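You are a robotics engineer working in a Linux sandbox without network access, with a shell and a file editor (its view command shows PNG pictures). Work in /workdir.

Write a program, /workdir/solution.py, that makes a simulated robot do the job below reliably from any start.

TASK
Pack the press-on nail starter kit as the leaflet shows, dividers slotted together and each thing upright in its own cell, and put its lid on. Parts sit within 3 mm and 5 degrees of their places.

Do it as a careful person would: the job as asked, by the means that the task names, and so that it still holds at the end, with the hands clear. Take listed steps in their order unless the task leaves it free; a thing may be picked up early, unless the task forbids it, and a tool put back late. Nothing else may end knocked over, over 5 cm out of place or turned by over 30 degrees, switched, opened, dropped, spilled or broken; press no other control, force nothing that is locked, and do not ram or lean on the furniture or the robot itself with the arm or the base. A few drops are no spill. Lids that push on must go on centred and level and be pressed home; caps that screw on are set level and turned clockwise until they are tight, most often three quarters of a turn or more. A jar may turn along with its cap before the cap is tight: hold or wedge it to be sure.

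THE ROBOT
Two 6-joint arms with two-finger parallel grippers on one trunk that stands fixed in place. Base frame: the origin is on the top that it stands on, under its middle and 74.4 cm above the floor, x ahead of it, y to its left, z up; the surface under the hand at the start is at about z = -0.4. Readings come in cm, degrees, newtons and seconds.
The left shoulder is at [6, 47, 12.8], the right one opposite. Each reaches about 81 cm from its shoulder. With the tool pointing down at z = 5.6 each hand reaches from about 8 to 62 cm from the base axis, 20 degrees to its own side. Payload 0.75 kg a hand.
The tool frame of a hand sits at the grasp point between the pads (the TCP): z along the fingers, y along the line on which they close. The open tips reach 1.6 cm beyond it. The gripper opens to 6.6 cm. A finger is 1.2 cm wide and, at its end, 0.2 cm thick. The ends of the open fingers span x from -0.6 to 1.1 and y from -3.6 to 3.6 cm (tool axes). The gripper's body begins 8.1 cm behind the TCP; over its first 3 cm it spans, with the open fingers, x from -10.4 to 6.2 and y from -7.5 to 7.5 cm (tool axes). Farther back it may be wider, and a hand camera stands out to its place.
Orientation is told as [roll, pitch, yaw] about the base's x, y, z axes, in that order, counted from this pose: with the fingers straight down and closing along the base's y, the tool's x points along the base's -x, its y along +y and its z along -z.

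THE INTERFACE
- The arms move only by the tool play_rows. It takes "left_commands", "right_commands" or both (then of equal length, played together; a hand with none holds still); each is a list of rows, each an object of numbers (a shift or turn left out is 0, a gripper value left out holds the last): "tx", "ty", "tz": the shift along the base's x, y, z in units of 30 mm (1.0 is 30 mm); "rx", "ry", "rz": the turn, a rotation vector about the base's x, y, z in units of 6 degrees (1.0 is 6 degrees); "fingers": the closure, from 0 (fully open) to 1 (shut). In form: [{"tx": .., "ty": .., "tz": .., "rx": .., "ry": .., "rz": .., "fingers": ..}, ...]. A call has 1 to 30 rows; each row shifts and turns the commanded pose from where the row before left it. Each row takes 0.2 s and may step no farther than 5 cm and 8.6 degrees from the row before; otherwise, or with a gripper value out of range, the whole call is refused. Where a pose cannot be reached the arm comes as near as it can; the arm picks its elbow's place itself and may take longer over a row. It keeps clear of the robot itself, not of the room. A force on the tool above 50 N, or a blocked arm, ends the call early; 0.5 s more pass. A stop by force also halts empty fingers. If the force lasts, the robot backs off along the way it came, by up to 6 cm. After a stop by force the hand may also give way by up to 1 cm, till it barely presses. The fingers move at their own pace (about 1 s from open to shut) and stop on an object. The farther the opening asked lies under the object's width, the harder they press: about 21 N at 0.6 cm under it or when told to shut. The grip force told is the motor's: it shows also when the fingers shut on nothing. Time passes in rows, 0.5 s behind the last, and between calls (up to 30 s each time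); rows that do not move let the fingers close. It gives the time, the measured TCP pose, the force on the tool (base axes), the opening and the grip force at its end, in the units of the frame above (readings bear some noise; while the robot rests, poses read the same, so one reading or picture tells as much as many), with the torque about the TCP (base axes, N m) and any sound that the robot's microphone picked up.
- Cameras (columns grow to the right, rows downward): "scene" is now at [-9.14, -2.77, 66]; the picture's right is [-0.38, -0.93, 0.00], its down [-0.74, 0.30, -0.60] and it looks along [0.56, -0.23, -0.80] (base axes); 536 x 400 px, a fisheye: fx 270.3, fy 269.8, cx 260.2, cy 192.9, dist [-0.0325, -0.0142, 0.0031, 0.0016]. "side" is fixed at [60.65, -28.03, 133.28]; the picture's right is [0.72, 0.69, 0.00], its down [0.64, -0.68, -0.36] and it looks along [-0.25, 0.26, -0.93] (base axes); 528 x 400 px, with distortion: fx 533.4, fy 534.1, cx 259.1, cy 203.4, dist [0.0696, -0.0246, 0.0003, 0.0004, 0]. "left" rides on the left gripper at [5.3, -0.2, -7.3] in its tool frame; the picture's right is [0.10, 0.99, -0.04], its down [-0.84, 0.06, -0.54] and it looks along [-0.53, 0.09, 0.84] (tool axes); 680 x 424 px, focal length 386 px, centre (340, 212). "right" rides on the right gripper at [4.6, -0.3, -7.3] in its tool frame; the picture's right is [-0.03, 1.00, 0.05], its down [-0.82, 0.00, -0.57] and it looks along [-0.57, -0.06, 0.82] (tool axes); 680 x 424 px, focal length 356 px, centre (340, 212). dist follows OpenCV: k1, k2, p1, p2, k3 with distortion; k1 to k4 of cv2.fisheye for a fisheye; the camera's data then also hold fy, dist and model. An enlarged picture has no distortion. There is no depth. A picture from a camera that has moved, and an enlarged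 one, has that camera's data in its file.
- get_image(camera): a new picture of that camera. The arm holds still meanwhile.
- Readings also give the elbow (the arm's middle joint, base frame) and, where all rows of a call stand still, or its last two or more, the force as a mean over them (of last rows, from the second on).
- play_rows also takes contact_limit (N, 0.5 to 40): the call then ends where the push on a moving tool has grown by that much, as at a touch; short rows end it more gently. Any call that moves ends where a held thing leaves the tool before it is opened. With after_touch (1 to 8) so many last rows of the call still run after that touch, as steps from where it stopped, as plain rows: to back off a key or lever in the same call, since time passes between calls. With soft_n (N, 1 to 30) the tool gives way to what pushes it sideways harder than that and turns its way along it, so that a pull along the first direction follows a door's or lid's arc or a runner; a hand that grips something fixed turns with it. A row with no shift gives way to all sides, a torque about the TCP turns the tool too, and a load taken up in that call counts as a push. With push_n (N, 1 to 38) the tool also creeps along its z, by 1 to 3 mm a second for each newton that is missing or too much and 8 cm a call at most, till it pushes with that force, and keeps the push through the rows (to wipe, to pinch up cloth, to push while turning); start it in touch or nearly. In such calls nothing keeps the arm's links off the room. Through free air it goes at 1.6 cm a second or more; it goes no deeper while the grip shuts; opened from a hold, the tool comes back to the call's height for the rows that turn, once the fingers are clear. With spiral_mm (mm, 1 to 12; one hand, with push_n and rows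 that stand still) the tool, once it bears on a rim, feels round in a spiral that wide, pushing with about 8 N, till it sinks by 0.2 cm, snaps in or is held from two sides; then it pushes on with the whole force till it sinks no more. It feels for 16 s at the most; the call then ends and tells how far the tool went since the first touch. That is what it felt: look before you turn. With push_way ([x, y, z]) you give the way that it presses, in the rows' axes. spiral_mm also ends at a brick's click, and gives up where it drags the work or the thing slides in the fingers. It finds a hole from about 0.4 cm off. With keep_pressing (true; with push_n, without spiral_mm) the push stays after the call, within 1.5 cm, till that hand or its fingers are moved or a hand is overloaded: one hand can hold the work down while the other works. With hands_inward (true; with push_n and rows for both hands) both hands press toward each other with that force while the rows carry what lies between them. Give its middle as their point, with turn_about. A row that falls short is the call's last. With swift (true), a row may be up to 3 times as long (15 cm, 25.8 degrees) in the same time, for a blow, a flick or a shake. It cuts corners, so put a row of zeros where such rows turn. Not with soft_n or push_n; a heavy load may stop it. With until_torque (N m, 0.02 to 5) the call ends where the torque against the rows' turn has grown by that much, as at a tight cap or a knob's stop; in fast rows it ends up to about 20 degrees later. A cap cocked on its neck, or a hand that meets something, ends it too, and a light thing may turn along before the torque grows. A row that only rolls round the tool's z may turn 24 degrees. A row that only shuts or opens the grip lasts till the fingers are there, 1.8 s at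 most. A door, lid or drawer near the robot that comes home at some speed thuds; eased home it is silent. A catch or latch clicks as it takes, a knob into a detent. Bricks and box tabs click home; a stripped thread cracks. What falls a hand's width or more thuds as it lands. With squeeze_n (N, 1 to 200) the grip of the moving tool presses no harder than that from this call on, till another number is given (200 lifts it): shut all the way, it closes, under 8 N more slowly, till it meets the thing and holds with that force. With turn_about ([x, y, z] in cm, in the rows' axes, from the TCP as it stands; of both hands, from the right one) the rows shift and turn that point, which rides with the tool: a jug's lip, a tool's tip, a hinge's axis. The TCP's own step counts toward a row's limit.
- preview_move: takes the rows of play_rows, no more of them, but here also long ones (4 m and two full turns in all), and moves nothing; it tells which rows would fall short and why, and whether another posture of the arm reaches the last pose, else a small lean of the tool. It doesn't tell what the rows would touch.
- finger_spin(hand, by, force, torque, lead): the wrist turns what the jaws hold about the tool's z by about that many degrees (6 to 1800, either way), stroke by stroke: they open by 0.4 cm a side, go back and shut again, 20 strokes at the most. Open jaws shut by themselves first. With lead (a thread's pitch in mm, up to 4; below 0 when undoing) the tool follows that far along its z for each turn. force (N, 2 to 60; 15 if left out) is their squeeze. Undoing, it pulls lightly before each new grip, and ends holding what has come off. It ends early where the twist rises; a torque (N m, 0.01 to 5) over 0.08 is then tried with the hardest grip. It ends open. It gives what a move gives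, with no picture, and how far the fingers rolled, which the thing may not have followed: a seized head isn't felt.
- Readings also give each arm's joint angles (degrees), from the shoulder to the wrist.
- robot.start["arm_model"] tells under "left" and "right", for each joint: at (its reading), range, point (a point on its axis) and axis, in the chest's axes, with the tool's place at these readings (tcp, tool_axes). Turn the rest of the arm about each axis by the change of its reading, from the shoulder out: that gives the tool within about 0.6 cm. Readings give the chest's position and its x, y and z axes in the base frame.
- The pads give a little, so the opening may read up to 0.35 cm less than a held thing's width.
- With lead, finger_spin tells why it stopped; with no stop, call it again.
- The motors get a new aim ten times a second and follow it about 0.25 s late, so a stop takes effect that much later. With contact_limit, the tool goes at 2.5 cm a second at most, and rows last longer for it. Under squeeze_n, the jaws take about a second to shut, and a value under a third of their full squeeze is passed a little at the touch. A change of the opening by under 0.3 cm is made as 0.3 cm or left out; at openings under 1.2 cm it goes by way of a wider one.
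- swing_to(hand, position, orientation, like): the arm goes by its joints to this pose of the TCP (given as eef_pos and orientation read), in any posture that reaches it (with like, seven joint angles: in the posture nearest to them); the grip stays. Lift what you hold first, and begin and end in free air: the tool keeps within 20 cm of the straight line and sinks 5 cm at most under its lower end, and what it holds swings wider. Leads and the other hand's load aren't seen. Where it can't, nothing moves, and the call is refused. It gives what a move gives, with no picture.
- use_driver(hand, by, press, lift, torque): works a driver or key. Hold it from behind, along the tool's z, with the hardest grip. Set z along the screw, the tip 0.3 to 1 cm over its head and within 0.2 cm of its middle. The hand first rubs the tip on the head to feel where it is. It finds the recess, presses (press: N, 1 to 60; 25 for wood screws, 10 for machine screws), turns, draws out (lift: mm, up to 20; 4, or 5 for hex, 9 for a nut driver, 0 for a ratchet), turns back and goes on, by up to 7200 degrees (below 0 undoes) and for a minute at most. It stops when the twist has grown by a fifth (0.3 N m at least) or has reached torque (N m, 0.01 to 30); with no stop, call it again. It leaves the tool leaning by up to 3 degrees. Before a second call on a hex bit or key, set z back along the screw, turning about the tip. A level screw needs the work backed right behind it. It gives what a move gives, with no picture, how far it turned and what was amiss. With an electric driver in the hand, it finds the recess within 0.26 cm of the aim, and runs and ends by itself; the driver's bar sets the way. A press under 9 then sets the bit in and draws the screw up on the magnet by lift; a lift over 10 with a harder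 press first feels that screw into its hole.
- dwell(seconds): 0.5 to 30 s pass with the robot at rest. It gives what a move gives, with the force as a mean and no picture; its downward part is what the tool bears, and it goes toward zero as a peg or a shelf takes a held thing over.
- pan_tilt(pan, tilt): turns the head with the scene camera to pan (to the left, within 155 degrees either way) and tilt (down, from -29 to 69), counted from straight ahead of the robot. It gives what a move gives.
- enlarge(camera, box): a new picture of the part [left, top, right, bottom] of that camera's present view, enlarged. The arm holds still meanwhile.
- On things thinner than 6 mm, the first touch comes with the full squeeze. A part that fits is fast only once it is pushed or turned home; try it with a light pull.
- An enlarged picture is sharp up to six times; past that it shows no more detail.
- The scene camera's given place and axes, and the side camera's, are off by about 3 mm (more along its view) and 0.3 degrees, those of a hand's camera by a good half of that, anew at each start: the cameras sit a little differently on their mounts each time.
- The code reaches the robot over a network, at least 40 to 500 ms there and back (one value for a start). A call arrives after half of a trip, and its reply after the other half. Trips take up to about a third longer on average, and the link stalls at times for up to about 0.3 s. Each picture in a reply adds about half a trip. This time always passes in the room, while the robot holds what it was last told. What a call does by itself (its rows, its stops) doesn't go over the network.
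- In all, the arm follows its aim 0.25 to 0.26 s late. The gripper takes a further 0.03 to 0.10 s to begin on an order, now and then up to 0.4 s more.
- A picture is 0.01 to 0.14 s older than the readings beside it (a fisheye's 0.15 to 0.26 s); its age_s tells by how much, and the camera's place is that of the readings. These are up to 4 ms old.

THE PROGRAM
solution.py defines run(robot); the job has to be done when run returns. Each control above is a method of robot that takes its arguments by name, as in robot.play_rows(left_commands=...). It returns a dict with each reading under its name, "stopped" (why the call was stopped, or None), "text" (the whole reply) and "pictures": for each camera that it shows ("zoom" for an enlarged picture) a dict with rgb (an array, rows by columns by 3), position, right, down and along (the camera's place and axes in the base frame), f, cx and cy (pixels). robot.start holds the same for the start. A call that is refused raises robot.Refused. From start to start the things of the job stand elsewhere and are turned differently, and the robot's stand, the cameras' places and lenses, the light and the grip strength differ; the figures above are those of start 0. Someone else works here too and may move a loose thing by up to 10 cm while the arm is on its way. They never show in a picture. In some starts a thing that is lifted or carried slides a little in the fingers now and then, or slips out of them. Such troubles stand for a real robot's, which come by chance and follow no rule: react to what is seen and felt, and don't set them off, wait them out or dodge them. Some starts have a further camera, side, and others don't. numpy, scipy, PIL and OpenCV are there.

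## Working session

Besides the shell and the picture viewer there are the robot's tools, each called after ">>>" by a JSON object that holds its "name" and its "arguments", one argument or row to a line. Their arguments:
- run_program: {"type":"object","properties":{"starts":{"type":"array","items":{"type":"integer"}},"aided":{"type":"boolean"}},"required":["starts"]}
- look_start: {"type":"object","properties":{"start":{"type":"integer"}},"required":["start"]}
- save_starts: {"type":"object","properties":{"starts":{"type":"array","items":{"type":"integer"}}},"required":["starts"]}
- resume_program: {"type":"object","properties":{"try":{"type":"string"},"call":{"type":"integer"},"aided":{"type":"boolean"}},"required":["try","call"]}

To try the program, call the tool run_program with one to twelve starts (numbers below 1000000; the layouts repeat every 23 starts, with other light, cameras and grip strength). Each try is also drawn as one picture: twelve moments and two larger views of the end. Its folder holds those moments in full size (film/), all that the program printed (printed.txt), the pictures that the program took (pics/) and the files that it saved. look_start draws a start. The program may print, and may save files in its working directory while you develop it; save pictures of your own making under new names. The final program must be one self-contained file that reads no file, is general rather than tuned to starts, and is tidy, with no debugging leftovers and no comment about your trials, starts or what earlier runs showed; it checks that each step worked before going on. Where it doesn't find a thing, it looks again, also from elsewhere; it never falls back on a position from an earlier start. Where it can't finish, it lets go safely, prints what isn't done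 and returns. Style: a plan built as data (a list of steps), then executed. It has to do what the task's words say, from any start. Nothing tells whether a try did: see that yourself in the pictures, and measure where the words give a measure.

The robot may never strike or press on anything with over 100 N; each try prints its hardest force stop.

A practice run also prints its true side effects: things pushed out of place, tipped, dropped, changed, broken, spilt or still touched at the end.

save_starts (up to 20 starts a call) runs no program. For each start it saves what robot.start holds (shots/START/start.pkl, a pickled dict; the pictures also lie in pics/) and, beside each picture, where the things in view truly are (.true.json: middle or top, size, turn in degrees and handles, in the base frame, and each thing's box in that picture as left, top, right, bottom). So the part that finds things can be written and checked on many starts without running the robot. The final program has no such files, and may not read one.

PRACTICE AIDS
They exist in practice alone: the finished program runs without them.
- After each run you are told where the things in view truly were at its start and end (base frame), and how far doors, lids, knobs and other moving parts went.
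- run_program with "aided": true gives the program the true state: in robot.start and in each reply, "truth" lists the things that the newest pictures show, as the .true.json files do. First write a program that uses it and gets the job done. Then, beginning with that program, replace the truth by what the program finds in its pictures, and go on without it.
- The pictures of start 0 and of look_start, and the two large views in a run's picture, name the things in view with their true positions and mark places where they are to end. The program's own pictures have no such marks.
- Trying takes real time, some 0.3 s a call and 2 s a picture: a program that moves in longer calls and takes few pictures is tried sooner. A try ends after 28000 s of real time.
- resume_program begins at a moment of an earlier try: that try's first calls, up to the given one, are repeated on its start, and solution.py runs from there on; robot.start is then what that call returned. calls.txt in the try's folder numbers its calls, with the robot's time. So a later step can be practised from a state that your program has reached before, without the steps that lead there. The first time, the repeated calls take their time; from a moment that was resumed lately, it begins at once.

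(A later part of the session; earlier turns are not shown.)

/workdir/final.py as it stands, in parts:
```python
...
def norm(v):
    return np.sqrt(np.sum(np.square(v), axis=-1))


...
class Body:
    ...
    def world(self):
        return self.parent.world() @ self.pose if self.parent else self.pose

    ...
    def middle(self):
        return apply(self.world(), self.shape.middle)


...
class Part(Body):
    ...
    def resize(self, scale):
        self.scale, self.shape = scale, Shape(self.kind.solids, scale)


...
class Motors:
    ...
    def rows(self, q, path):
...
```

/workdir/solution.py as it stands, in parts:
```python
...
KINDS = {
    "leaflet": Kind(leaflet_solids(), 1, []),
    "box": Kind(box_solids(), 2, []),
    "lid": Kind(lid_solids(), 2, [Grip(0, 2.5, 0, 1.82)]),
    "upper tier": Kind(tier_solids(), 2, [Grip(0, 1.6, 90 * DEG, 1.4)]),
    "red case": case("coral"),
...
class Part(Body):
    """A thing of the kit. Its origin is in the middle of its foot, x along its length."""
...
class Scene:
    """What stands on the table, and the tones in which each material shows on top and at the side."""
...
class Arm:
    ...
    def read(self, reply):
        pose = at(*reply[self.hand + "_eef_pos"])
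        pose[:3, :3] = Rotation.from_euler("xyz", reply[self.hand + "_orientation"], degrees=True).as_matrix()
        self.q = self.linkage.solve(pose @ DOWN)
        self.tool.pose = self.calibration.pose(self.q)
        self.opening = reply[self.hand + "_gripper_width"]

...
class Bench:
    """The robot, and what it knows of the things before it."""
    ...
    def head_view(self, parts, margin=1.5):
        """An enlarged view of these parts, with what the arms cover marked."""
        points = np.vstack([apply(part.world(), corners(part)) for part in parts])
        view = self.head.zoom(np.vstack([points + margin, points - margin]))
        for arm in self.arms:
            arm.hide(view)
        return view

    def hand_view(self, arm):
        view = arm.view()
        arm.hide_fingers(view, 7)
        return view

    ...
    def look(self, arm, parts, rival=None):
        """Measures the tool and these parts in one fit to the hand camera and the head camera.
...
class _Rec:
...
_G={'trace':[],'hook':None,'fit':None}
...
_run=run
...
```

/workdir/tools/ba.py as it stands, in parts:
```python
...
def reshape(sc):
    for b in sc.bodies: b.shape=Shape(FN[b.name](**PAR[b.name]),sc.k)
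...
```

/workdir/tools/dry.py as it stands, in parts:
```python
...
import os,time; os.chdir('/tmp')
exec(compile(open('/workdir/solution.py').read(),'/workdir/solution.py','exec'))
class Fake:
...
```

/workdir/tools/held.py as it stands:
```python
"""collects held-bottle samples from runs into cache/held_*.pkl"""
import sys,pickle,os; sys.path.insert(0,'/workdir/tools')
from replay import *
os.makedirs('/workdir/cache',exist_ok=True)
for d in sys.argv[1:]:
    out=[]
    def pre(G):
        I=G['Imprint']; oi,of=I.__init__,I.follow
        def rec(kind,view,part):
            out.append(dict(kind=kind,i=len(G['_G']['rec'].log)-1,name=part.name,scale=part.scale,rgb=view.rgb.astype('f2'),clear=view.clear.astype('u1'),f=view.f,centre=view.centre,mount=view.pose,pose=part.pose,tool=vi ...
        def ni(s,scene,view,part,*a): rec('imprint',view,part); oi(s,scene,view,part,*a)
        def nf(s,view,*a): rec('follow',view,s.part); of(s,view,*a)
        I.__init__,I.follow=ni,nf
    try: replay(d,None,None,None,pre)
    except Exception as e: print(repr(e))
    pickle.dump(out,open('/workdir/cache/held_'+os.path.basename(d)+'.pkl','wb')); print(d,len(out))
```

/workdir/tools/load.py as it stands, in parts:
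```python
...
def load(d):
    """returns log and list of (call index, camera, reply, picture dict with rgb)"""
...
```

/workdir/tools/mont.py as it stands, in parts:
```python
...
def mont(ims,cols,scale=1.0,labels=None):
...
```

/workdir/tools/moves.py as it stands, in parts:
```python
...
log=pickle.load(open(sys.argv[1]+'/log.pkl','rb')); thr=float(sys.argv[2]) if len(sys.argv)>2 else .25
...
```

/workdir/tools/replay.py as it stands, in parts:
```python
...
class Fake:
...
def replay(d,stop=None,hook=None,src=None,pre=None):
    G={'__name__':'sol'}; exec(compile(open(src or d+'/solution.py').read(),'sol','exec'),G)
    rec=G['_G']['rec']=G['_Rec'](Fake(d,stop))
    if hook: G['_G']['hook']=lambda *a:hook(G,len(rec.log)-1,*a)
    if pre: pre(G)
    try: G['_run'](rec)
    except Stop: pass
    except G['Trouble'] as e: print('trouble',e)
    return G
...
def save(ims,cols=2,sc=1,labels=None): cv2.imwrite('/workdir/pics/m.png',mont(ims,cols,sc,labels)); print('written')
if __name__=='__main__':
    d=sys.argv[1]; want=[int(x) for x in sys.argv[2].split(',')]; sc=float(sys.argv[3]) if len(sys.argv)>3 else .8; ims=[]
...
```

View /workdir/runs/015_start2/film.png

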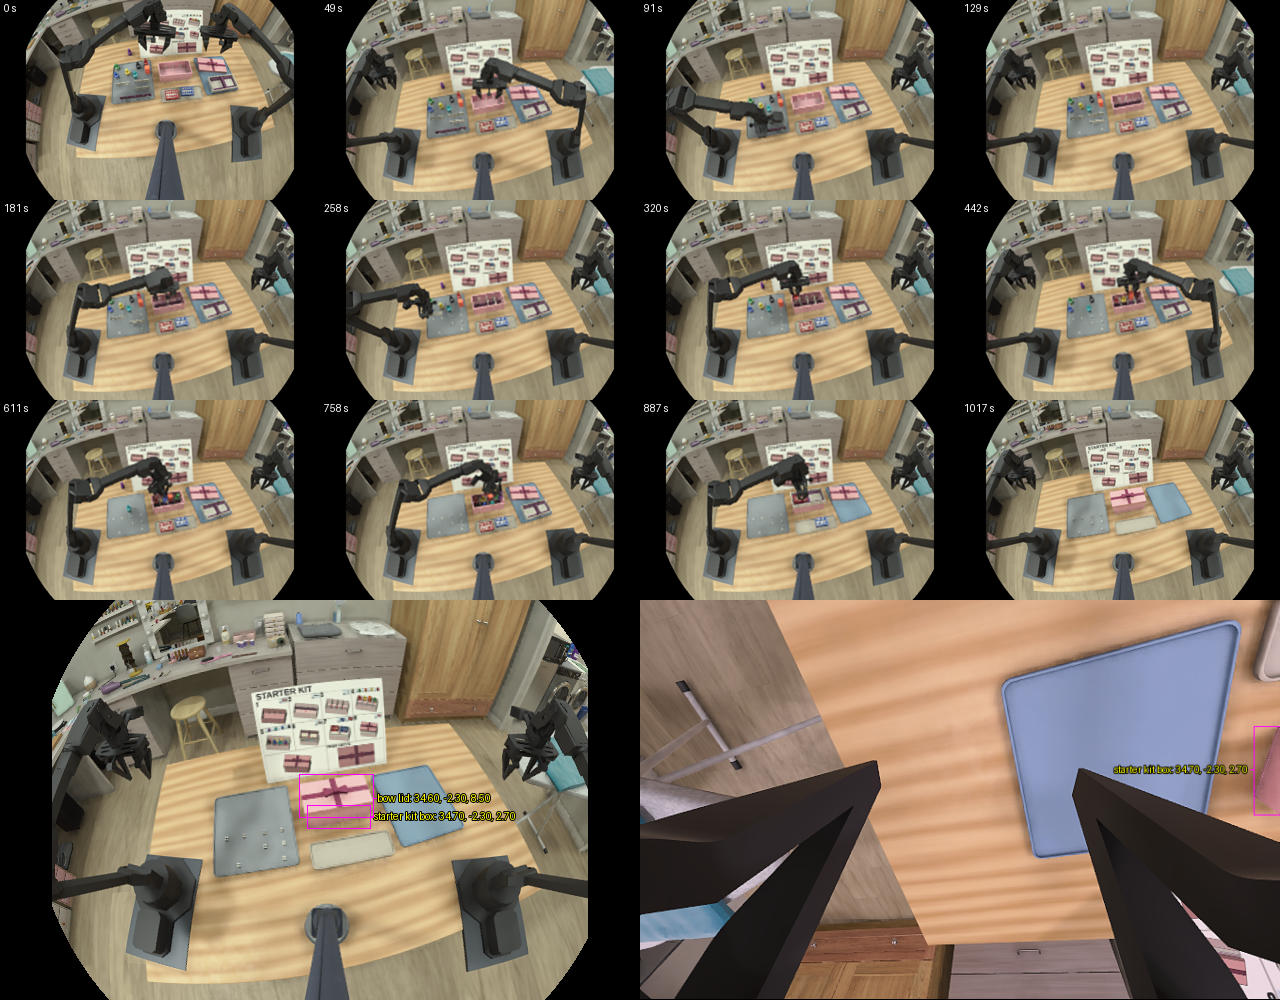

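```bash
cd /workdir && awk '$1>=299 && $1<=440' runs/015_start7/trace.txt | cut -c1-150; awk '$1>=634 && $1<=660' runs/015_start7/trace.txt | cut -c1-150;  awk '$1>=775 && $1<=826' runs/015_start7/trace.txt | cut -c1-170
```

```text
299  look  box 62/72 p56 buf 42/51 rel[0 0 0|0 0 0]T[0 0 1|0]
299 STEP lotion
299 pick left 2.04 tilt 24 (43 37 yaw 15 bend 112) (36 -3 yaw -48 bend 65)
302  look  lot 61/64 p41 
308   grip 1.56
312  look  lot  
315  look  box 81/73 p56 lot 12/0 rel[1 1 73|0 0 0]T[3 1 75|1]
319  look  box 74/71 p56 lot 11/0 rel[0 2 50|0 0 0]T[1 2 53|0]
323  look  box 82/75 p61 lot 11/- rel[0 -1 23|0 0 0]T[1 0 26|0]
328  look  box 67/73 p58 lot 18/- rel[1 0 -1|0 0 0]T[2 0 2|0]
329   letgo
334  look  box 78/73 p57 lot[2 -1 0|0 0 0] 45/40 rel[2 1 0|0 0 0]T[3 0 1|0]
334 STEP lotion
334 pick left 3.87 tilt 24 (36 -3 yaw -63 bend 65) (36 -3 yaw -48 bend 65)
337  look  box 80/76 p59 lot 48/44 rel[2 1 0|0 0 0]T[3 0 1|0]
344   grip 1.56
348  look  lot  
351  look  box 77/73 p57 lot 23/0 rel[0 -1 70|0 0 0]T[2 0 72|0]
355  look  box 75/70 p55 lot 24/4 rel[1 -1 52|0 0 0]T[3 -1 53|1]
360  look  box 81/74 p60 lot 16/3 rel[3 1 23|0 0 0]T[4 1 24|0]
364  look  box 61/73 p58 lot 20/- rel[2 1 0|0 0 0]T[3 1 1|1]
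365   letgo
370  look  box 78/74 p58 lot[3 -1 0|0 0 0] 39/38 rel[3 1 0|0 0 0]T[3 1 1|0]
370 STEP lotion
370 pick left 4.78 tilt 24 (36 -3 yaw -48 bend 64) (36 -3 yaw -48 bend 65)
373  look  box 82/73 p61 lot 42/- rel[3 1 0|0 0 0]T[3 1 1|0]
378   grip 1.54
382  look  lot  
385  look  box 82/72 p57 lot 19/6 rel[-1 -3 68|0 0 0]T[1 -2 69|0]
389  look  box 73/71 p55 lot 16/4 rel[1 0 49|0 0 0]T[2 1 51|0]
393  look  box 84/75 p60 lot 13/12 rel[1 0 24|0 0 0]T[2 0 25|1]
399  look  box 71/72 p58 lot 18/- rel[2 1 0|0 0 0]T[3 1 1|1]
400   letgo
405  look  box 77/72 p57 lot[3 -1 0|0 0 0] 43/38 rel[3 2 0|0 0 0]T[3 2 1|0]
405 STEP base coat
405 pick left 0.51 tilt 12 (43 30 yaw -1 bend 79) (33 10 yaw -48 bend 65)
408  look  bas[2 1 -1|0 0 0] 94/83 p53 
413   grip 1.27
417  look  bas  
420  look  box 73/71 p56 bas 66/12 rel[2 -1 74|0 0 0]T[0 -4 76|0]
424  look  box 73/75 p59 bas 62/11 rel[0 -2 49|0 0 0]T[-3 -4 51|0]
428  look  box 71/76 p62 bas 55/3 rel[0 -1 22|0 0 0]T[-2 -4 23|0]
434  look  box 77/75 p61 bas 36/- rel[0 -1 -1|0 0 0]T[-2 -3 1|0]
435   letgo
440  look  box 68/75 p58 bas 32/20 rel[0 -1 0|0 0 0]T[-1 -2 1|0]
440 STEP top coat
440 pick left 0.00 tilt 0 (37 37 yaw 1 bend 109) (32 6 yaw -3 bend 68)
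634 STOCK missing [] moved [] glu[1 0 0|0 0 0]p0 oil[0 0 0|0 0 0]p0 buf[0 0 0|0 0 0]p0 lot[1 2 0|0 0 0]p0 bas[0 -1 0|0 0 0]p0 top[1 1 0|0 0 0]p0 rem[1
634 STEP upper tier
634 pick right 2.33 tilt 24 (41 -21 yaw -6 bend 99) (34 4 yaw -3 bend 38)
637  look  upp 83/82 p61 
644   grip 1.25
645 STOPPED stopped in row 9 (right hand): the held thing left the tool; the commanded pose is now the measured one
645 TROUBLE the right arm stopped: stopped in row 9 (right hand): the held thing left the tool; the commanded pose is now the measured one
658 STOCK missing [] moved [('upper tier', [41.0, -21.5, 1.5], 1.0)] upp[249 80 -54|0 0 -3]p65
658 STEP upper tier
658 pick right 2.28 tilt 24 (41 -21 yaw -5 bend 100) (34 4 yaw -3 bend 38)
775 STOCK missing [] moved [] red[0 1 0|0 0 -1]p0 blu[0 1 0|0 0 0]p0
775 STEP lid
775 pick right 1.88 tilt 24 (26 -22 yaw -92 bend 95) (34 4 yaw 87 bend 54)
779  look  lid 75/81 p73 
784   grip 0.00
784 TROUBLE the fingers did not get the lid
798 STOCK missing [] moved [('lid', [32.3, -19.7, 1.9], 1.0)] lid[235 -8 -67|0 0 1]p77
798 STEP lid
798 pick right 1.74 tilt 24 (32 -20 yaw -92 bend 81) (34 4 yaw 87 bend 54)
802  look  lid 83/82 p74 
808   grip 1.80
811  look  lid 75/69 
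815  look  box[0 1 0|0 0 1] -/11 upp -/19 lid 66/77 rel[-1 0 29|1 0 -1]T[87 33 32|0]
822  look  box[2 0 0|0 0 0] -/10 upp -/22 lid 67/71 rel[-4 1 14|-1 0 0]T[88 34 17|1]
825  look  box -/11 upp -/23 lid 68/71 rel[0 0 18|-1 -1 0]T[93 34 21|1]
```

```bash
cd /workdir && cat tools/moves.py; python3 - <<'EOF'
import pickle
L=pickle.load(open('/workdir/runs/015_start7/log.pkl','rb'))
for i in list(range(640,647))+list(range(775,786))+list(range(809,817)):
    n,k,r=L[i]
    T={t['name']:t for t in r.get('truth',[])}
    print(i,n,len(k.get('right_commands',[])),r.get('clock'),r.get('right_eef_pos'),r.get('right_gripper_width'),[ (m[:3],T[m]['centre']) for m in ('bow lid','starter kit box','upper tier') if m in T])
print(L[815][2]['truth'][0])
EOF
```

```text
import pickle,sys,numpy as np
log=pickle.load(open(sys.argv[1]+'/log.pkl','rb')); thr=float(sys.argv[2]) if len(sys.argv)>2 else .25
a,b=(int(sys.argv[3]),int(sys.argv[4])) if len(sys.argv)>4 else (0,1e9)
last={}
for i,(n,kw,r) in enumerate(log):
    if not r.get('pictures'): continue
    for t in r.get('truth',[]):
        L=last.setdefault(t['name'],[]); c=np.array(t['centre']); key=np.r_[c,t.get('tilt',0)/10]
        if not L or min(np.abs(k-key).max() for k in L)>thr:
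            L.append(key)
            if i>12 and a<=i<=b: print(i,t['name'][-14:],t['centre'],t['yaw'],'tilt',t.get('tilt'),t['foot_top_z'])
640 play_rows 4 794.1 [41.41, -20.65, 3.51] 1.97 [('bow', [26.4, -21.4, 1.7]), ('sta', [34.6, 4.2, 2.4]), ('upp', [41.4, -20.9, 1.3])]
641 play_rows 1 795.0 [41.52, -20.54, 3.53] 1.97 [('bow', [26.4, -21.4, 1.7]), ('sta', [34.6, 4.2, 2.4]), ('upp', [41.4, -20.9, 1.3])]
642 play_rows 1 795.9 [41.35, -20.64, 3.32] 1.97 [('bow', [26.4, -21.4, 1.7]), ('sta', [34.6, 4.2, 2.4]), ('upp', [41.4, -20.9, 1.3])]
643 play_rows 1 798.1 [41.39, -20.59, 3.35] 1.3 [('bow', [26.4, -21.4, 1.7]), ('sta', [34.6, 4.2, 2.4]), ('upp', [41.4, -21.0, 1.3])]
644 play_rows 1 799.5 [41.39, -20.59, 3.35] 1.25 [('bow', [26.4, -21.4, 1.7]), ('sta', [34.6, 4.2, 2.4]), ('upp', [41.4, -21.0, 1.3])]
645 play_rows 9 802.8 [41.38, -20.7, 7.59] 0.0 [('bow', [26.4, -21.4, 1.7]), ('sta', [34.6, 4.2, 2.4]), ('upp', [41.3, -21.1, 1.3])]
646 dwell 0 804.1 [41.38, -20.7, 7.59] 0.0 [('bow', [26.4, -21.4, 1.7]), ('sta', [34.6, 4.2, 2.4]), ('upp', [41.3, -21.1, 1.3])]
775 enlarge 0 None None None [('bow', [26.4, -21.4, 1.7]), ('sta', [34.6, 4.2, 2.4]), ('upp', [34.7, 4.2, 6.5])]
776 play_rows 30 993.1 [28.41, -20.84, 13.28] 6.6 [('bow', [26.4, -21.4, 1.7]), ('sta', [34.6, 4.2, 2.4]), ('upp', [34.7, 4.2, 6.5])]
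777 play_rows 6 995.0 [26.77, -18.7, 9.69] 6.6 [('bow', [26.4, -21.4, 1.7]), ('sta', [34.6, 4.2, 2.4]), ('upp', [34.7, 4.2, 6.5])]
778 enlarge 0 None None None [('bow', [26.4, -21.4, 1.7]), ('sta', [34.6, 4.2, 2.4]), ('upp', [34.7, 4.2, 6.5])]
779 get_image 0 None None None [('bow', [26.4, -21.4, 1.7]), ('sta', [34.6, 4.2, 2.4]), ('upp', [34.7, 4.2, 6.5])]
780 play_rows 1 997.8 [26.77, -18.7, 9.53] 2.38 [('bow', [26.4, -21.4, 1.7]), ('sta', [34.6, 4.2, 2.4]), ('upp', [34.7, 4.2, 6.5])]
781 play_rows 4 999.3 [26.83, -20.08, 6.31] 2.38 [('bow', [32.6, -19.3, 1.7]), ('sta', [34.6, 4.2, 2.4]), ('upp', [34.7, 4.2, 6.5])]
782 play_rows 4 1000.8 [26.72, -21.14, 4.13] 2.38 [('bow', [32.6, -19.3, 1.7]), ('sta', [34.6, 4.2, 2.4]), ('upp', [34.7, 4.2, 6.5])]
783 play_rows 1 1002.8 [26.71, -21.28, 3.93] 0.0 [('bow', [32.6, -19.3, 1.7]), ('sta', [34.6, 4.2, 2.4]), ('upp', [34.7, 4.2, 6.5])]
784 play_rows 1 1003.6 [26.71, -21.28, 3.93] 0.0 [('bow', [32.6, -19.3, 1.7]), ('sta', [34.6, 4.2, 2.4]), ('upp', [34.7, 4.2, 6.5])]
785 dwell 0 1004.8 [26.71, -21.28, 3.93] 0.0 [('bow', [32.6, -19.3, 1.7]), ('sta', [34.6, 4.2, 2.4]), ('upp', [34.7, 4.2, 6.5])]
809 play_rows 10 1042.6 [32.96, -19.07, 8.25] 1.8 [('bow', [32.6, -19.3, 5.9]), ('sta', [34.6, 4.2, 2.4]), ('upp', [34.7, 4.2, 6.5])]
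810 enlarge 0 None None None [('bow', [32.6, -19.3, 5.9]), ('sta', [34.6, 4.2, 2.4]), ('upp', [34.7, 4.2, 6.5])]
811 get_image 0 None None None [('bow', [32.6, -19.3, 5.9]), ('sta', [34.6, 4.2, 2.4]), ('upp', [34.7, 4.2, 6.5])]
812 play_rows 30 1052.2 [34.6, -0.49, 14.07] 1.8 [('bow', [34.0, -0.7, 12.0]), ('sta', [31.6, 13.0, 2.4]), ('upp', [31.5, 13.1, 6.5])]
813 play_rows 10 1054.9 [34.83, 4.19, 13.3] 1.8 [('bow', [34.8, 4.2, 11.2]), ('sta', [31.6, 13.0, 2.4]), ('upp', [31.5, 13.1, 6.5])]
814 enlarge 0 None None None [('bow', [34.8, 4.2, 11.2]), ('sta', [31.6, 13.0, 2.4]), ('upp', [31.5, 13.1, 6.5])]
815 get_image 0 None None None [('bow', [34.8, 4.2, 11.2]), ('sta', [31.6, 13.0, 2.4]), ('upp', [31.5, 13.1, 6.5])]
816 play_rows 2 1059.3 [34.8, 4.09, 12.49] 1.8 [('bow', [34.8, 4.1, 10.4]), ('sta', [31.6, 13.0, 2.4]), ('upp', [31.5, 13.1, 6.5])]
{'name': 'starter kit box', 'centre': [31.6, 13.0, 2.4], 'size': [17.9, 9.3, 6.2], 'yaw': -91.0, 'tilt': 0, 'foot_top_z': [-0.7, 5.5]}
```

```bash
cd /workdir && sed -i 's/try: replay(d,None,None,None,pre)/try: replay(d,640,None,None,pre)/' tools/held.py && (python3 tools/held.py runs/015_start7 runs/015_start3 & python3 tools/held.py runs/015_start2; wait); python3 - <<'EOF'
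import pickle,sys,cv2,numpy as np
sys.path.insert(0,'/workdir/tools'); from mont import mont
L=pickle.load(open('/workdir/runs/015_start7/log.pkl','rb'))
for i in range(410,421):
    n,k,r=L[i]
    if n=='play_rows':
        t=[t for t in r['truth'] if 'base' in t['name']][0]
        print(i,r['left_eef_pos'],r['left_orientation'],r['left_gripper_width'],t['centre'],t['yaw'],t['tilt'],np.round(np.subtract(t['centre'],r['left_eef_pos']),2))
H=pickle.load(open('/workdir/cache/held_015_start7.pkl','rb'))
ims=[];lab=[]
for nm in ('base coat','top coat','glitter','remover'):
  for h in [h for h in H if h['name']==nm][:6]:
    ims.append(cv2.resize(np.clip(h['rgb'].astype('f4'),0,255).astype('u1')[0:230,270:460,::-1],None,fx=1.1,fy=1.1)); lab.append(str(h['i']))
cv2.imwrite('/workdir/pics/m.png',mont(ims,6,1,lab)); print('written')
EOF
```

```text
runs/015_start2 48
runs/015_start7 66
runs/015_start3 60
410 [44.57, 30.51, 7.45] [0.8, 11.7, -4.9] 2.04 [43.3, 30.5, 2.5] -67.0 0 [-1.27 -0.01 -4.95]
411 [44.0, 30.58, 5.22] [0.8, 11.6, -5.4] 2.04 [43.3, 30.5, 2.5] -67.0 0 [-0.7  -0.08 -2.72]
412 [43.89, 30.55, 5.07] [0.8, 11.7, -5.5] 1.34 [43.3, 30.5, 2.5] -67.0 0 [-0.59 -0.05 -2.57]
413 [43.87, 30.5, 5.07] [0.6, 11.8, -5.5] 1.27 [43.3, 30.4, 2.5] -67.0 0 [-0.57 -0.1  -2.57]
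415 [43.88, 30.53, 9.25] [0.6, 11.4, -5.5] 1.27 [43.3, 30.5, 6.6] -67.0 0 [-0.58 -0.03 -2.65]
418 [32.98, 10.46, 12.45] [0.7, 12.4, -52.2] 1.27 [32.4, 10.9, 9.8] -114.0 0 [-0.58  0.44 -2.65]
written
```

View /workdir/pics/m.png

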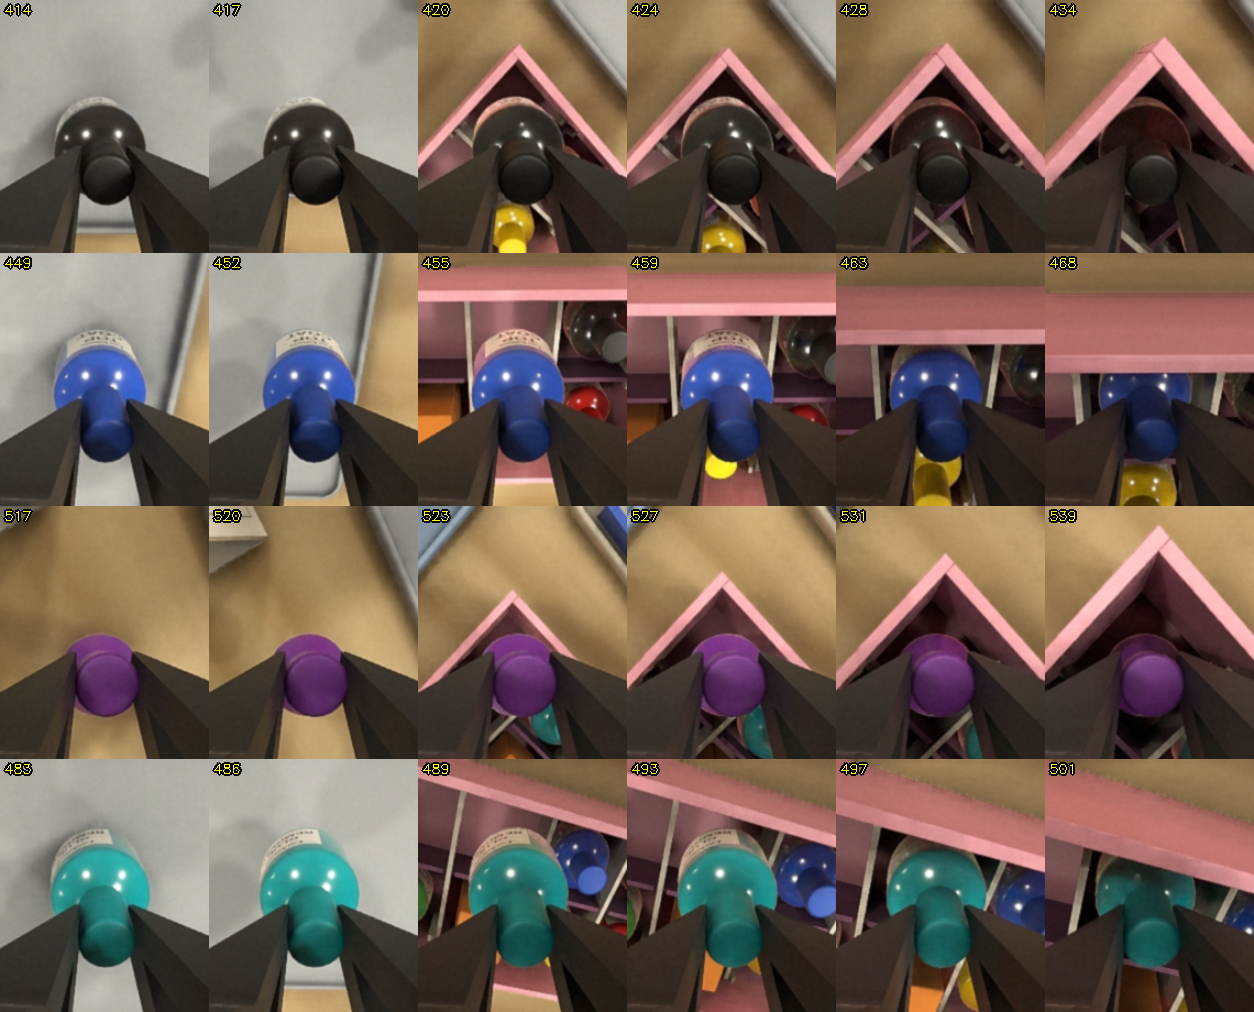

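```bash
cd /workdir && ls runs/015_start2 runs/015_start2/film; du -sh runs; df -h . | tail -1; cat runs/015_start2/printed.txt; tail -3 runs/015_start2/calls.txt; python3 - <<'EOF'
import sys; sys.path.insert(0,'/workdir/tools')
from replay import *
def hook(G,i,job,arm,parts,S,V):
    if i in (408,420,434,440):
        L=[t for n,k,r in G['_G']['rec'].log[-2:] for t in r.get('truth',[])]
        print(i,'scale',job.parts['box'].scale,[a.calibration.state[-1] for a in job.arms])
        for p in parts: print('  ',p.name,p.middle(),G['yaw_of'](p.world())/G['DEG'],[(t['centre'],t['yaw'],t['size']) for t in L if p.name[:3] in t['name']][-1])
replay('runs/015_start7',440,hook)
EOF
```

```text
runs/015_start2:
calls.txt
film
film.png
log.pkl
pics
printed.txt
solution.py
trace.txt

runs/015_start2/film:
00_0s.png
01_49s.png
02_91s.png
03_129s.png
04_181s.png
05_258s.png
06_320s.png
07_442s.png
08_611s.png
09_758s.png
10_887s.png
11_1017s.png
1.7G	runs
/dev/vda        252G  4.1G   78G   6% /
wall 1231 cpu 112
725 1015.9 s enlarge
726 1016.2 s enlarge
727 1016.8 s enlarge
408 scale 0.9383612944151636 [-0.008382234904532763, -0.004563624992648483]
   base coat [43.05 29.95  2.47] -0.505790585025117 ([43.3, 30.5, 2.5], -67.0, [3.0, 3.0, 5.2])
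420 scale 0.9383612944151636 [-0.008326593836813567, -0.004563624992648483]
   box [34.27  3.87  2.67] -93.05460020775165 ([34.6, 4.3, 2.4], -93.0, [17.9, 9.3, 6.2])
   base coat [32.32 10.28  9.86] -47.93515992875329 ([32.4, 10.9, 9.8], -114.0, [3.0, 3.0, 5.2])
434 scale 0.9383612944151636 [-0.008390560880442243, -0.004563624992648483]
   box [34.23  3.84  2.71] -93.11328157434394 ([34.6, 4.3, 2.4], -93.0, [17.9, 9.3, 6.2])
   base coat [32.37 10.46  2.42] -48.09852682601326 ([32.5, 11.1, 2.3], -114.0, [3.0, 3.0, 5.2])
440 scale 0.9383612944151636 [-0.008225862319328257, -0.004563624992648483]
   box [34.22  3.85  2.71] -93.07355610950734 ([34.6, 4.3, 2.4], -93.0, [17.9, 9.3, 6.2])
   base coat [32.28 10.48  2.52] -48.073267706379845 ([32.6, 11.0, 2.3], -114.0, [3.0, 3.0, 5.2])
```

```bash
cd /workdir && awk '$1>=586' runs/015_start3/trace.txt | cut -c1-140 | sed 's/T\[-8[^]]*\]//'; python3 tools/replay.py runs/015_start3 710,717,746 0.8
```

```text
586 STOCK missing [] moved [] glu[2 2 0|0 0 0]p0 oil[1 1 0|0 0 0]p0 buf[1 0 0|0 0 -1]p0 lot[0 0 0|0 0 0]p0 bas[1 1 0|0 0 0]p0 top[1 1 0|0 0 
586 STEP upper tier
586 pick right 0.00 tilt 0 (37 -29 yaw 3 bend 104) (32 -1 yaw -3 bend 50)
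589  look  upp 78/80 p62 
594   grip 1.20
597  look  upp 74/80 
600  look  box -/57 upp 69/79 rel[0 0 19|0 0 0]T[0 0 17|0]
608  look  box -/59 upp 73/81 rel[0 0 0|0 0 0]T[0 0 0|0]
609   letgo
614  look  box -/60 upp 80/80 rel[0 0 0|0 0 0]T[-1 0 0|0]
623 STOCK missing [] moved [] upp[0 0 0|0 0 0]p0
623 STEP red case
623 pick left 1.27 tilt 0 (18 2 yaw -87 bend 79) (32 2 yaw -93 bend 57)
626  look  red 63/88 
631   grip 4.72
634  look  red[0 -1 -1|-1 1 -1] 47/- 
637  look  box -/63 upp 77/76 red 48/29 rel[0 -1 36|0 0 1]T[-1 -1 35|1]
641  look  box -/62 upp 73/76 red 51/40 rel[-1 1 13|0 0 0]T[-1 2 11|2]
648  look  box -/63 upp 75/76 red 50/61 rel[-1 0 3|0 0 0]T[0 0 2|2]
649   letgo
654  look  box -/63 upp 75/78 red 62/61 rel[0 1 0|0 0 -1]T[-1 1 0|0]
654 STEP blue case
654 pick right 1.30 tilt 0 (19 -9 yaw 85 bend 94) (31 -6 yaw -93 bend 66)
658  look  blu 65/60 
663   grip 4.72
666  look  blu[0 -1 0|-1 2 -1] 50/34 
670  look  box -/59 upp 55/79 blu[0 0 -1|0 1 0] 52/44 rel[-1 -1 36|0 1 0]
674  look  box -/59 upp 65/78 blu 58/73 rel[-1 0 14|0 0 0]
678  look  box[-2 1 0|0 0 0] -/58 upp 67/77 blu[0 0 0|0 2 0] 58/57 rel[-2 2 8|1 3 0]
681  look  box -/59 upp 60/78 blu 54/64 rel[0 0 15|0 -1 0]
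686  look  box -/58 upp 65/78 blu 54/71 rel[-2 0 3|0 1 0]
689  look  box -/58 upp 55/78 blu 55/67 rel[0 1 15|0 0 0]
693  look  box -/57 upp 66/75 blu[0 0 0|0 -2 0] 54/80 rel[1 0 6|0 -2 0]
696  look  box -/57 upp 57/76 blu 55/69 rel[1 0 12|0 -1 0]
702  look  box[-2 2 0|0 0 0] -/45 upp 70/79 blu 57/68 rel[-2 1 9|0 2 0]
705  look  box -/45 upp 63/77 blu 56/66 rel[-1 -1 14|0 1 0]
710  look  box -/47 upp 68/75 blu[0 0 -1|0 -3 0] 56/60 rel[0 0 5|0 -3 0]
713  look  box -/43 upp 60/78 blu 55/40 rel[1 -1 12|0 0 0]
717  look  box -/46 upp 70/78 blu 55/24 rel[-1 -1 3|0 0 0]
718   letgo
723  look  box[0 2 0|0 0 0] -/48 upp 63/77 blu 64/57 rel[0 0 0|0 0 -1]
733 STOCK missing [] moved [] red[0 1 0|0 0 0]p0 blu[0 0 0|0 0 -1]p0
733 STEP lid
733 pick right 0.60 tilt 0 (24 -31 yaw -94 bend 128) (32 -1 yaw -93 bend 47)
736  look  lid 83/80 p69 
741   grip 1.74
744  look  lid 75/75 
747  look  box -/62 upp -/63 lid 70/81 rel[1 1 33|-1 1 0]T[0 1 33|1]
752  look  box -/62 upp -/83 lid 69/83 rel[-1 0 8|0 0 0]T[0 0 9|1]
753   letgo
758  look  box -/40 upp -/- lid[0 -1 -2|0 0 0] 77/83 rel[0 -1 -2|0 0 0]T[0 -1 0|0]
768 STOCK missing [] moved [] lid[0 0 -2|0 0 -1]p0
written
```

View /workdir/pics/m.png

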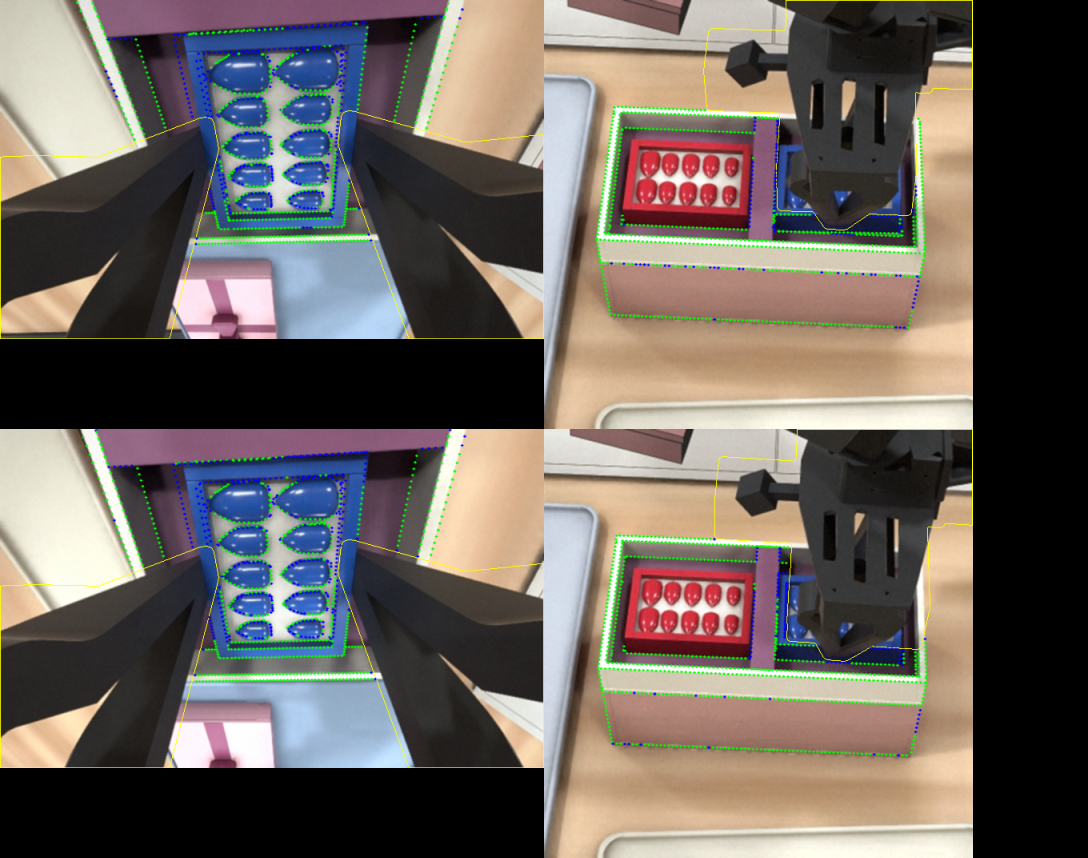

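```bash
cd /workdir && cat > tools/slips.py <<'EOF'
"""true changes of the held thing relative to the (read) tool during lifts and carries; and jumps of other things"""
import pickle,sys,numpy as np,os
from scipy.spatial.transform import Rotation as R
np.set_printoptions(precision=1,suppress=True)
for d in sys.argv[1:]:
    if not os.path.exists(d+'/log.pkl'): continue
    L=pickle.load(open(d+'/log.pkl','rb'))
    if 'truth' not in L[0][2]: continue
    held={}; n_c=0; out=[]
    for i,(n,k,r) in enumerate(L):
        if n!='play_rows' or 'truth' not in r: continue
        h='left' if 'left_commands' in k else 'right'; rows=k[h+'_commands']
        p=np.array(r[h+'_eef_pos']); M=R.from_euler('xyz',r[h+'_orientation'],degrees=True).as_matrix()
        if 'fingers' in rows[0]:
            held.pop(h,None)
            if rows[0]['fingers']==1 and r[h+'_gripper_width']>.03:
                t=min(r['truth'],key=lambda t:np.linalg.norm(t['centre']-p+[0,0,1.5]))
                if np.linalg.norm(t['centre']-p)<5 and 'box' not in t['name']: held[h]=(t['name'],M.T@(t['centre']-p),t['tilt'],p,r[h+'_gripper_width'])
        elif h in held:
            name,rel,tilt,p0,w=held[h]
            T=[t for t in r['truth'] if t['name']==name]
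            if not T: continue
            t=min(T,key=lambda t:np.linalg.norm(t['centre']-p)); new=M.T@(t['centre']-p)
            free=p[2]-p0[2]>2 or np.linalg.norm(p-p0)>6; n_c+=free
            if free and (np.abs(new-rel).max()>.22 or (abs(t['tilt']-tilt)>2) or r['stopped']): out.append(f"  {i} {name[-12:]} d{(new-rel)*10} tilt {tilt}>{t['tilt']} w {w}>{r[h+'_gripper_width']} move {np.linalg.norm(p-p0):.0f} {'STOP' if r['stopped'] else ''}")
            held[h]=(name,new,t['tilt'],p,r[h+'_gripper_width'])
            if r['stopped']: held.pop(h)
    print(d,n_c,'carries'); print('\n'.join(out[:7])) if out else 0
EOF
python3 tools/slips.py runs/01[3-5]*
```

```text
runs/013_start2 14 carries
  98 hort divider d[ 9.1  0.5 -0.7] tilt 0>1 w 0.16>0.16 move 18 
  204 hort divider d[0.2 6.  0.9] tilt 0>0 w 0.16>0.16 move 28 
  349  glue bottle d[ 0.1 -3.5 -3.7] tilt 89>3 w 1.22>1.22 move 44 
runs/013_start3 12 carries
  96 hort divider d[-0.   3.9  0.4] tilt 0>0 w 0.21>0.21 move 28 
  129 hort divider d[ 0.8  5.  -0.6] tilt 1>1 w 0.14>0.14 move 25 
  167 hort divider d[-0.8  2.9  1.5] tilt 0>0 w 0.11>0.11 move 17 
  292  glue bottle d[-0.3 -2.7 -1.6] tilt 32>1 w 1.17>1.17 move 47 
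  301  glue bottle d[-3.4 -1.6 -0.4] tilt 1>32 w 1.17>1.17 move 45 
runs/013_start4 12 carries
  143 hort divider d[ 2.9 -0.4 -0.6] tilt 0>1 w 0.15>0.15 move 6 
  179 hort divider d[-2.9 -2.2  3.2] tilt 1>0 w 0.15>0.15 move 15 
  218 hort divider d[ 3.1 -0.9  0.7] tilt 0>0 w 0.15>0.15 move 10 
  253 hort divider d[ 0.2 -1.6  5.8] tilt 0>1 w 0.15>0.15 move 18 
runs/013_start7 21 carries
  333  glue bottle d[ 0.8 -4.1  1.2] tilt 0>19 w 1.2>1.2 move 45 
  342  glue bottle d[-0.3  4.5 -2.2] tilt 19>2 w 1.2>1.2 move 42 
  443  glue bottle d[ 0.5 -6.   1.9] tilt 0>21 w 1.22>1.2 move 44 
  453  glue bottle d[-2.3  4.7 -4.7] tilt 21>0 w 1.2>1.2 move 42 
  543  glue bottle d[-0.2 -5.   1.5] tilt 0>21 w 1.25>1.2 move 40 
  553  glue bottle d[-3.2  5.1 -2.2] tilt 22>15 w 1.2>1.2 move 40 
  643  glue bottle d[ 0.6 -5.1  2.1] tilt 0>24 w 1.25>1.2 move 44 
runs/014_start2 22 carries
  96 hort divider d[ 5.9  2.2 -0.5] tilt 1>0 w 0.16>0.16 move 19 
  136 hort divider d[ 2.7 -0.4  0.5] tilt 0>0 w 0.13>0.13 move 24 
  172 hort divider d[1.3 6.  1. ] tilt 0>1 w 0.16>0.16 move 28 
  216  glue bottle d[ 2.2  1.4 -0.2] tilt 1>1 w 1.22>1.22 move 12 
  287 buffer block d[ 4.2 -1.3  1.7] tilt 0>0 w 2.59>2.59 move 18 
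  323 otion bottle d[-9.4 -0.5  1.9] tilt 0>0 w 1.57>1.6 move 42 
  395  coat bottle d[3.4 0.9 0.3] tilt 0>0 w 1.31>1.31 move 18 
runs/014_start3 17 carries
  95 hort divider d[-1.4  4.8  1.1] tilt 0>0 w 0.13>0.13 move 27 
  150 hort divider d[-3.1 -1.8 -1.8] tilt 0>1 w 0.13>0.13 move 53 
  159 hort divider d[ 5.8 -1.2  2.4] tilt 1>1 w 0.13>0.13 move 39 
  218 hort divider d[-0.7  4.   0. ] tilt 0>1 w 0.11>0.11 move 16 
  252 hort divider d[-2.1  5.8  0.5] tilt 0>0 w 0.11>0.11 move 21 
  287 hort divider d[0.1 2.7 1.2] tilt 0>1 w 0.14>0.14 move 16 
  308 hort divider d[-1.9 -2.5 -2.9] tilt 15>0 w 0.14>0.14 move 49 
runs/014_start7 29 carries
  137 hort divider d[-0.6 -2.9 -0.8] tilt 0>0 w 0.12>0.12 move 21 
  340 otion bottle d[ 0.3 -2.3  1.4] tilt 25>9 w 1.56>1.56 move 51 
  350 otion bottle d[-0.1  2.5 -0.4] tilt 10>9 w 1.56>1.56 move 19 
  352 otion bottle d[ 1.3 -4.3  1.1] tilt 9>9 w 1.56>1.56 move 42 
  366 otion bottle d[-1.5  2.4 -0.6] tilt 9>10 w 1.56>1.56 move 28 
  370 otion bottle d[ 1.2 -3.6  2.3] tilt 9>9 w 1.56>1.56 move 42 
  384 otion bottle d[-1.3  2.3 -0.8] tilt 9>10 w 1.56>1.56 move 28 
runs/015_start2 36 carries
  97 hort divider d[6.7 1.7 0. ] tilt 0>1 w 0.13>0.13 move 19 
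  136 hort divider d[ 2.4 -1.   1.4] tilt 1>1 w 0.13>0.13 move 24 
  172 hort divider d[0.4 6.4 1.1] tilt 0>0 w 0.13>0.13 move 28 
  281 buffer block d[3.4 0.5 1.2] tilt 0>0 w 2.59>2.59 move 26 
  306 buffer block d[-2.6 -1.4  0.6] tilt 0>1 w 2.59>2.59 move 26 
  376 otion bottle d[-8.3  0.   3. ] tilt 0>1 w 1.6>1.6 move 41 
  410  coat bottle d[3.3 1.4 0.2] tilt 0>0 w 1.31>1.31 move 17 
runs/015_start3 36 carries
  96 hort divider d[-1.5  4.8  1.6] tilt 0>0 w 0.11>0.11 move 27 
  131 hort divider d[2.3 4.4 0.4] tilt 1>0 w 0.11>0.11 move 23 
  167 hort divider d[ 0.3  3.  -0.6] tilt 0>2 w 0.11>0.11 move 15 
  380 otion bottle d[-2.1  1.5  2.6] tilt 0>0 w 1.52>1.52 move 40 
  414  coat bottle d[-0.3  3.1  1.4] tilt 0>0 w 1.25>1.25 move 28 
  555 glitter vial d[ 3.2 -1.3  0.4] tilt 0>1 w 1.5>1.5 move 22 
  598 upper tier d[-0.7  3.6 -1.5] tilt 0>0 w 1.2>1.2 move 28 
runs/015_start7 51 carries
  133 hort divider d[-1.6 -2.2 -2. ] tilt 0>4 w 0.12>0.12 move 21 
  645 upper tier d[-19.    1.  -37.9] tilt 0>0 w 1.25>0.0 move 4 STOP
  708 nail case d[-0.9 -2.7  0.3] tilt 0>1 w 4.8>4.8 move 11 
  812 bow lid d[-1.5  5.1  2.7] tilt 0>16 w 1.8>1.8 move 20 
  883 bow lid d[ 0.   2.5 -1.1] tilt 2>22 w 1.8>1.8 move 52 
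  892 bow lid d[-0.9 -2.4  0.9] tilt 22>3 w 1.8>1.8 move 52 
  956 bow lid d[-0.3  2.1 -0.6] tilt 6>15 w 1.8>1.8 move 52 
```

```bash
cd /workdir && rm -f cache/held_* && cat > tools/snap.py <<'EOF'
"""snap.py runs/X ... : stores the job's state and views before each look / stock-taking in cache/X/. load(file, module) gives them back under new code."""
import sys,pickle,os,types,copy,glob,numpy as np; sys.path.insert(0,'/workdir/tools')
from replay import Fake,Stop,draw,save
def module(path='/workdir/solution.py'):
    m=types.ModuleType('sol'); sys.modules['sol']=m; exec(compile(open(path).read(),'sol','exec'),m.__dict__); return m
class P(pickle.Pickler):
    def persistent_id(s,o):
        n=type(o).__name__
        if n in ('_Rec','Fake','Imprint'): return ('none',)
        if n=='Kind': return ('kind',[k for k,v in sys.modules['sol'].KINDS.items() if v is o][0])
        if n=='Shape': return ('none',)
        if isinstance(o,np.ndarray) and o.dtype==np.float32 and o.size>1e5: return ('arr',o.astype('f2').tobytes(),o.shape)
class U(pickle.Unpickler):
    def persistent_load(s,i):
        return None if i[0]=='none' else sys.modules['sol'].KINDS[i[1]] if i[0]=='kind' else np.frombuffer(i[1],'f2').reshape(i[2]).astype('f4')
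_S={}
def load(f):
    d=U(open(f,'rb')).load(); m=sys.modules['sol']
    for p in d['job'].parts.values():
        k=(p.name,p.scale)
        if k not in _S: _S[k]={a:b for a,b in vars(m.Part(*k)).items() if a not in('pose','parent')}
        vars(p).update(_S[k])
    for k,v in m.Scene().tones.items(): d['job'].scene.tones.setdefault(k,v)
    if 'hand' in d: d['job'].head_view=lambda *a:d['head']; d['job'].hand_view=lambda *a:d['hand']
    m._G['steps']=d['steps']; m._G['rec']=types.SimpleNamespace(log=[0]*(d['i']-1)+[('',{},{'truth':d['truth']})]*2); m._G['trace']=[]
    return d
def files(pat,kind='look'): return sorted(glob.glob(f'/workdir/cache/{pat}/*_{kind}*.pkl'))
if __name__=='__main__':
  for d in sys.argv[1:]:
    out='/workdir/cache/'+os.path.basename(d); os.makedirs(out,exist_ok=True)
    m=module(d+'/solution.py'); rec=m._G['rec']=m._Rec(Fake(d,None)); look=m.Bench.look; over=m.Bench.overview
    def dump(tag,**k):
        i=len(rec.log)-1; P(open(f'{out}/{i:04d}_{tag}.pkl','wb')).dump(dict(i=i,steps=m._G['steps'],truth=[t for n,_,r in rec.log[-(7 if tag=='stock' else 2):] for t in r.get('truth',[])],**k))
    def nl(job,arm,parts,*a,**k):
        head,hand=job.head_view(parts),job.hand_view(arm); ref=job.head.reference; job.head.reference=None
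        dump('look_'+('held' if arm.held else 'free')+str(len(parts))+'_'+parts[-1].name.replace(' ',''),job=job,arm=arm,parts=parts,a=a,k=k,head=head,hand=hand); job.head.reference=ref
        job.head_view=lambda *a:head; job.hand_view=lambda *a:hand
        try: return look(job,arm,parts,*a,**k)
        finally: del job.head_view,job.hand_view
    def no(job):
        v=over(job)
        if job.scene.bodies: dump('stock',job=job,view=v)
        return v
    m.Bench.look=nl; m.Bench.overview=no
    try: m._run(rec)
    except (Stop,Exception) as e: print(d,repr(e))
EOF
(python3 tools/snap.py runs/015_start7 runs/014_start3 & python3 tools/snap.py runs/015_start2 runs/015_start3 runs/014_start2; wait); du -sh cache/*
```

```text
runs/014_start2 Trouble('the fingers did not get the base coat')
runs/015_start7 Trouble('the hand camera does not show the box')
runs/014_start3 LinAlgError('Last 2 dimensions of the array must be square')
676M	cache/014_start2
382M	cache/014_start3
827M	cache/015_start2
891M	cache/015_start3
1.4G	cache/015_start7
```

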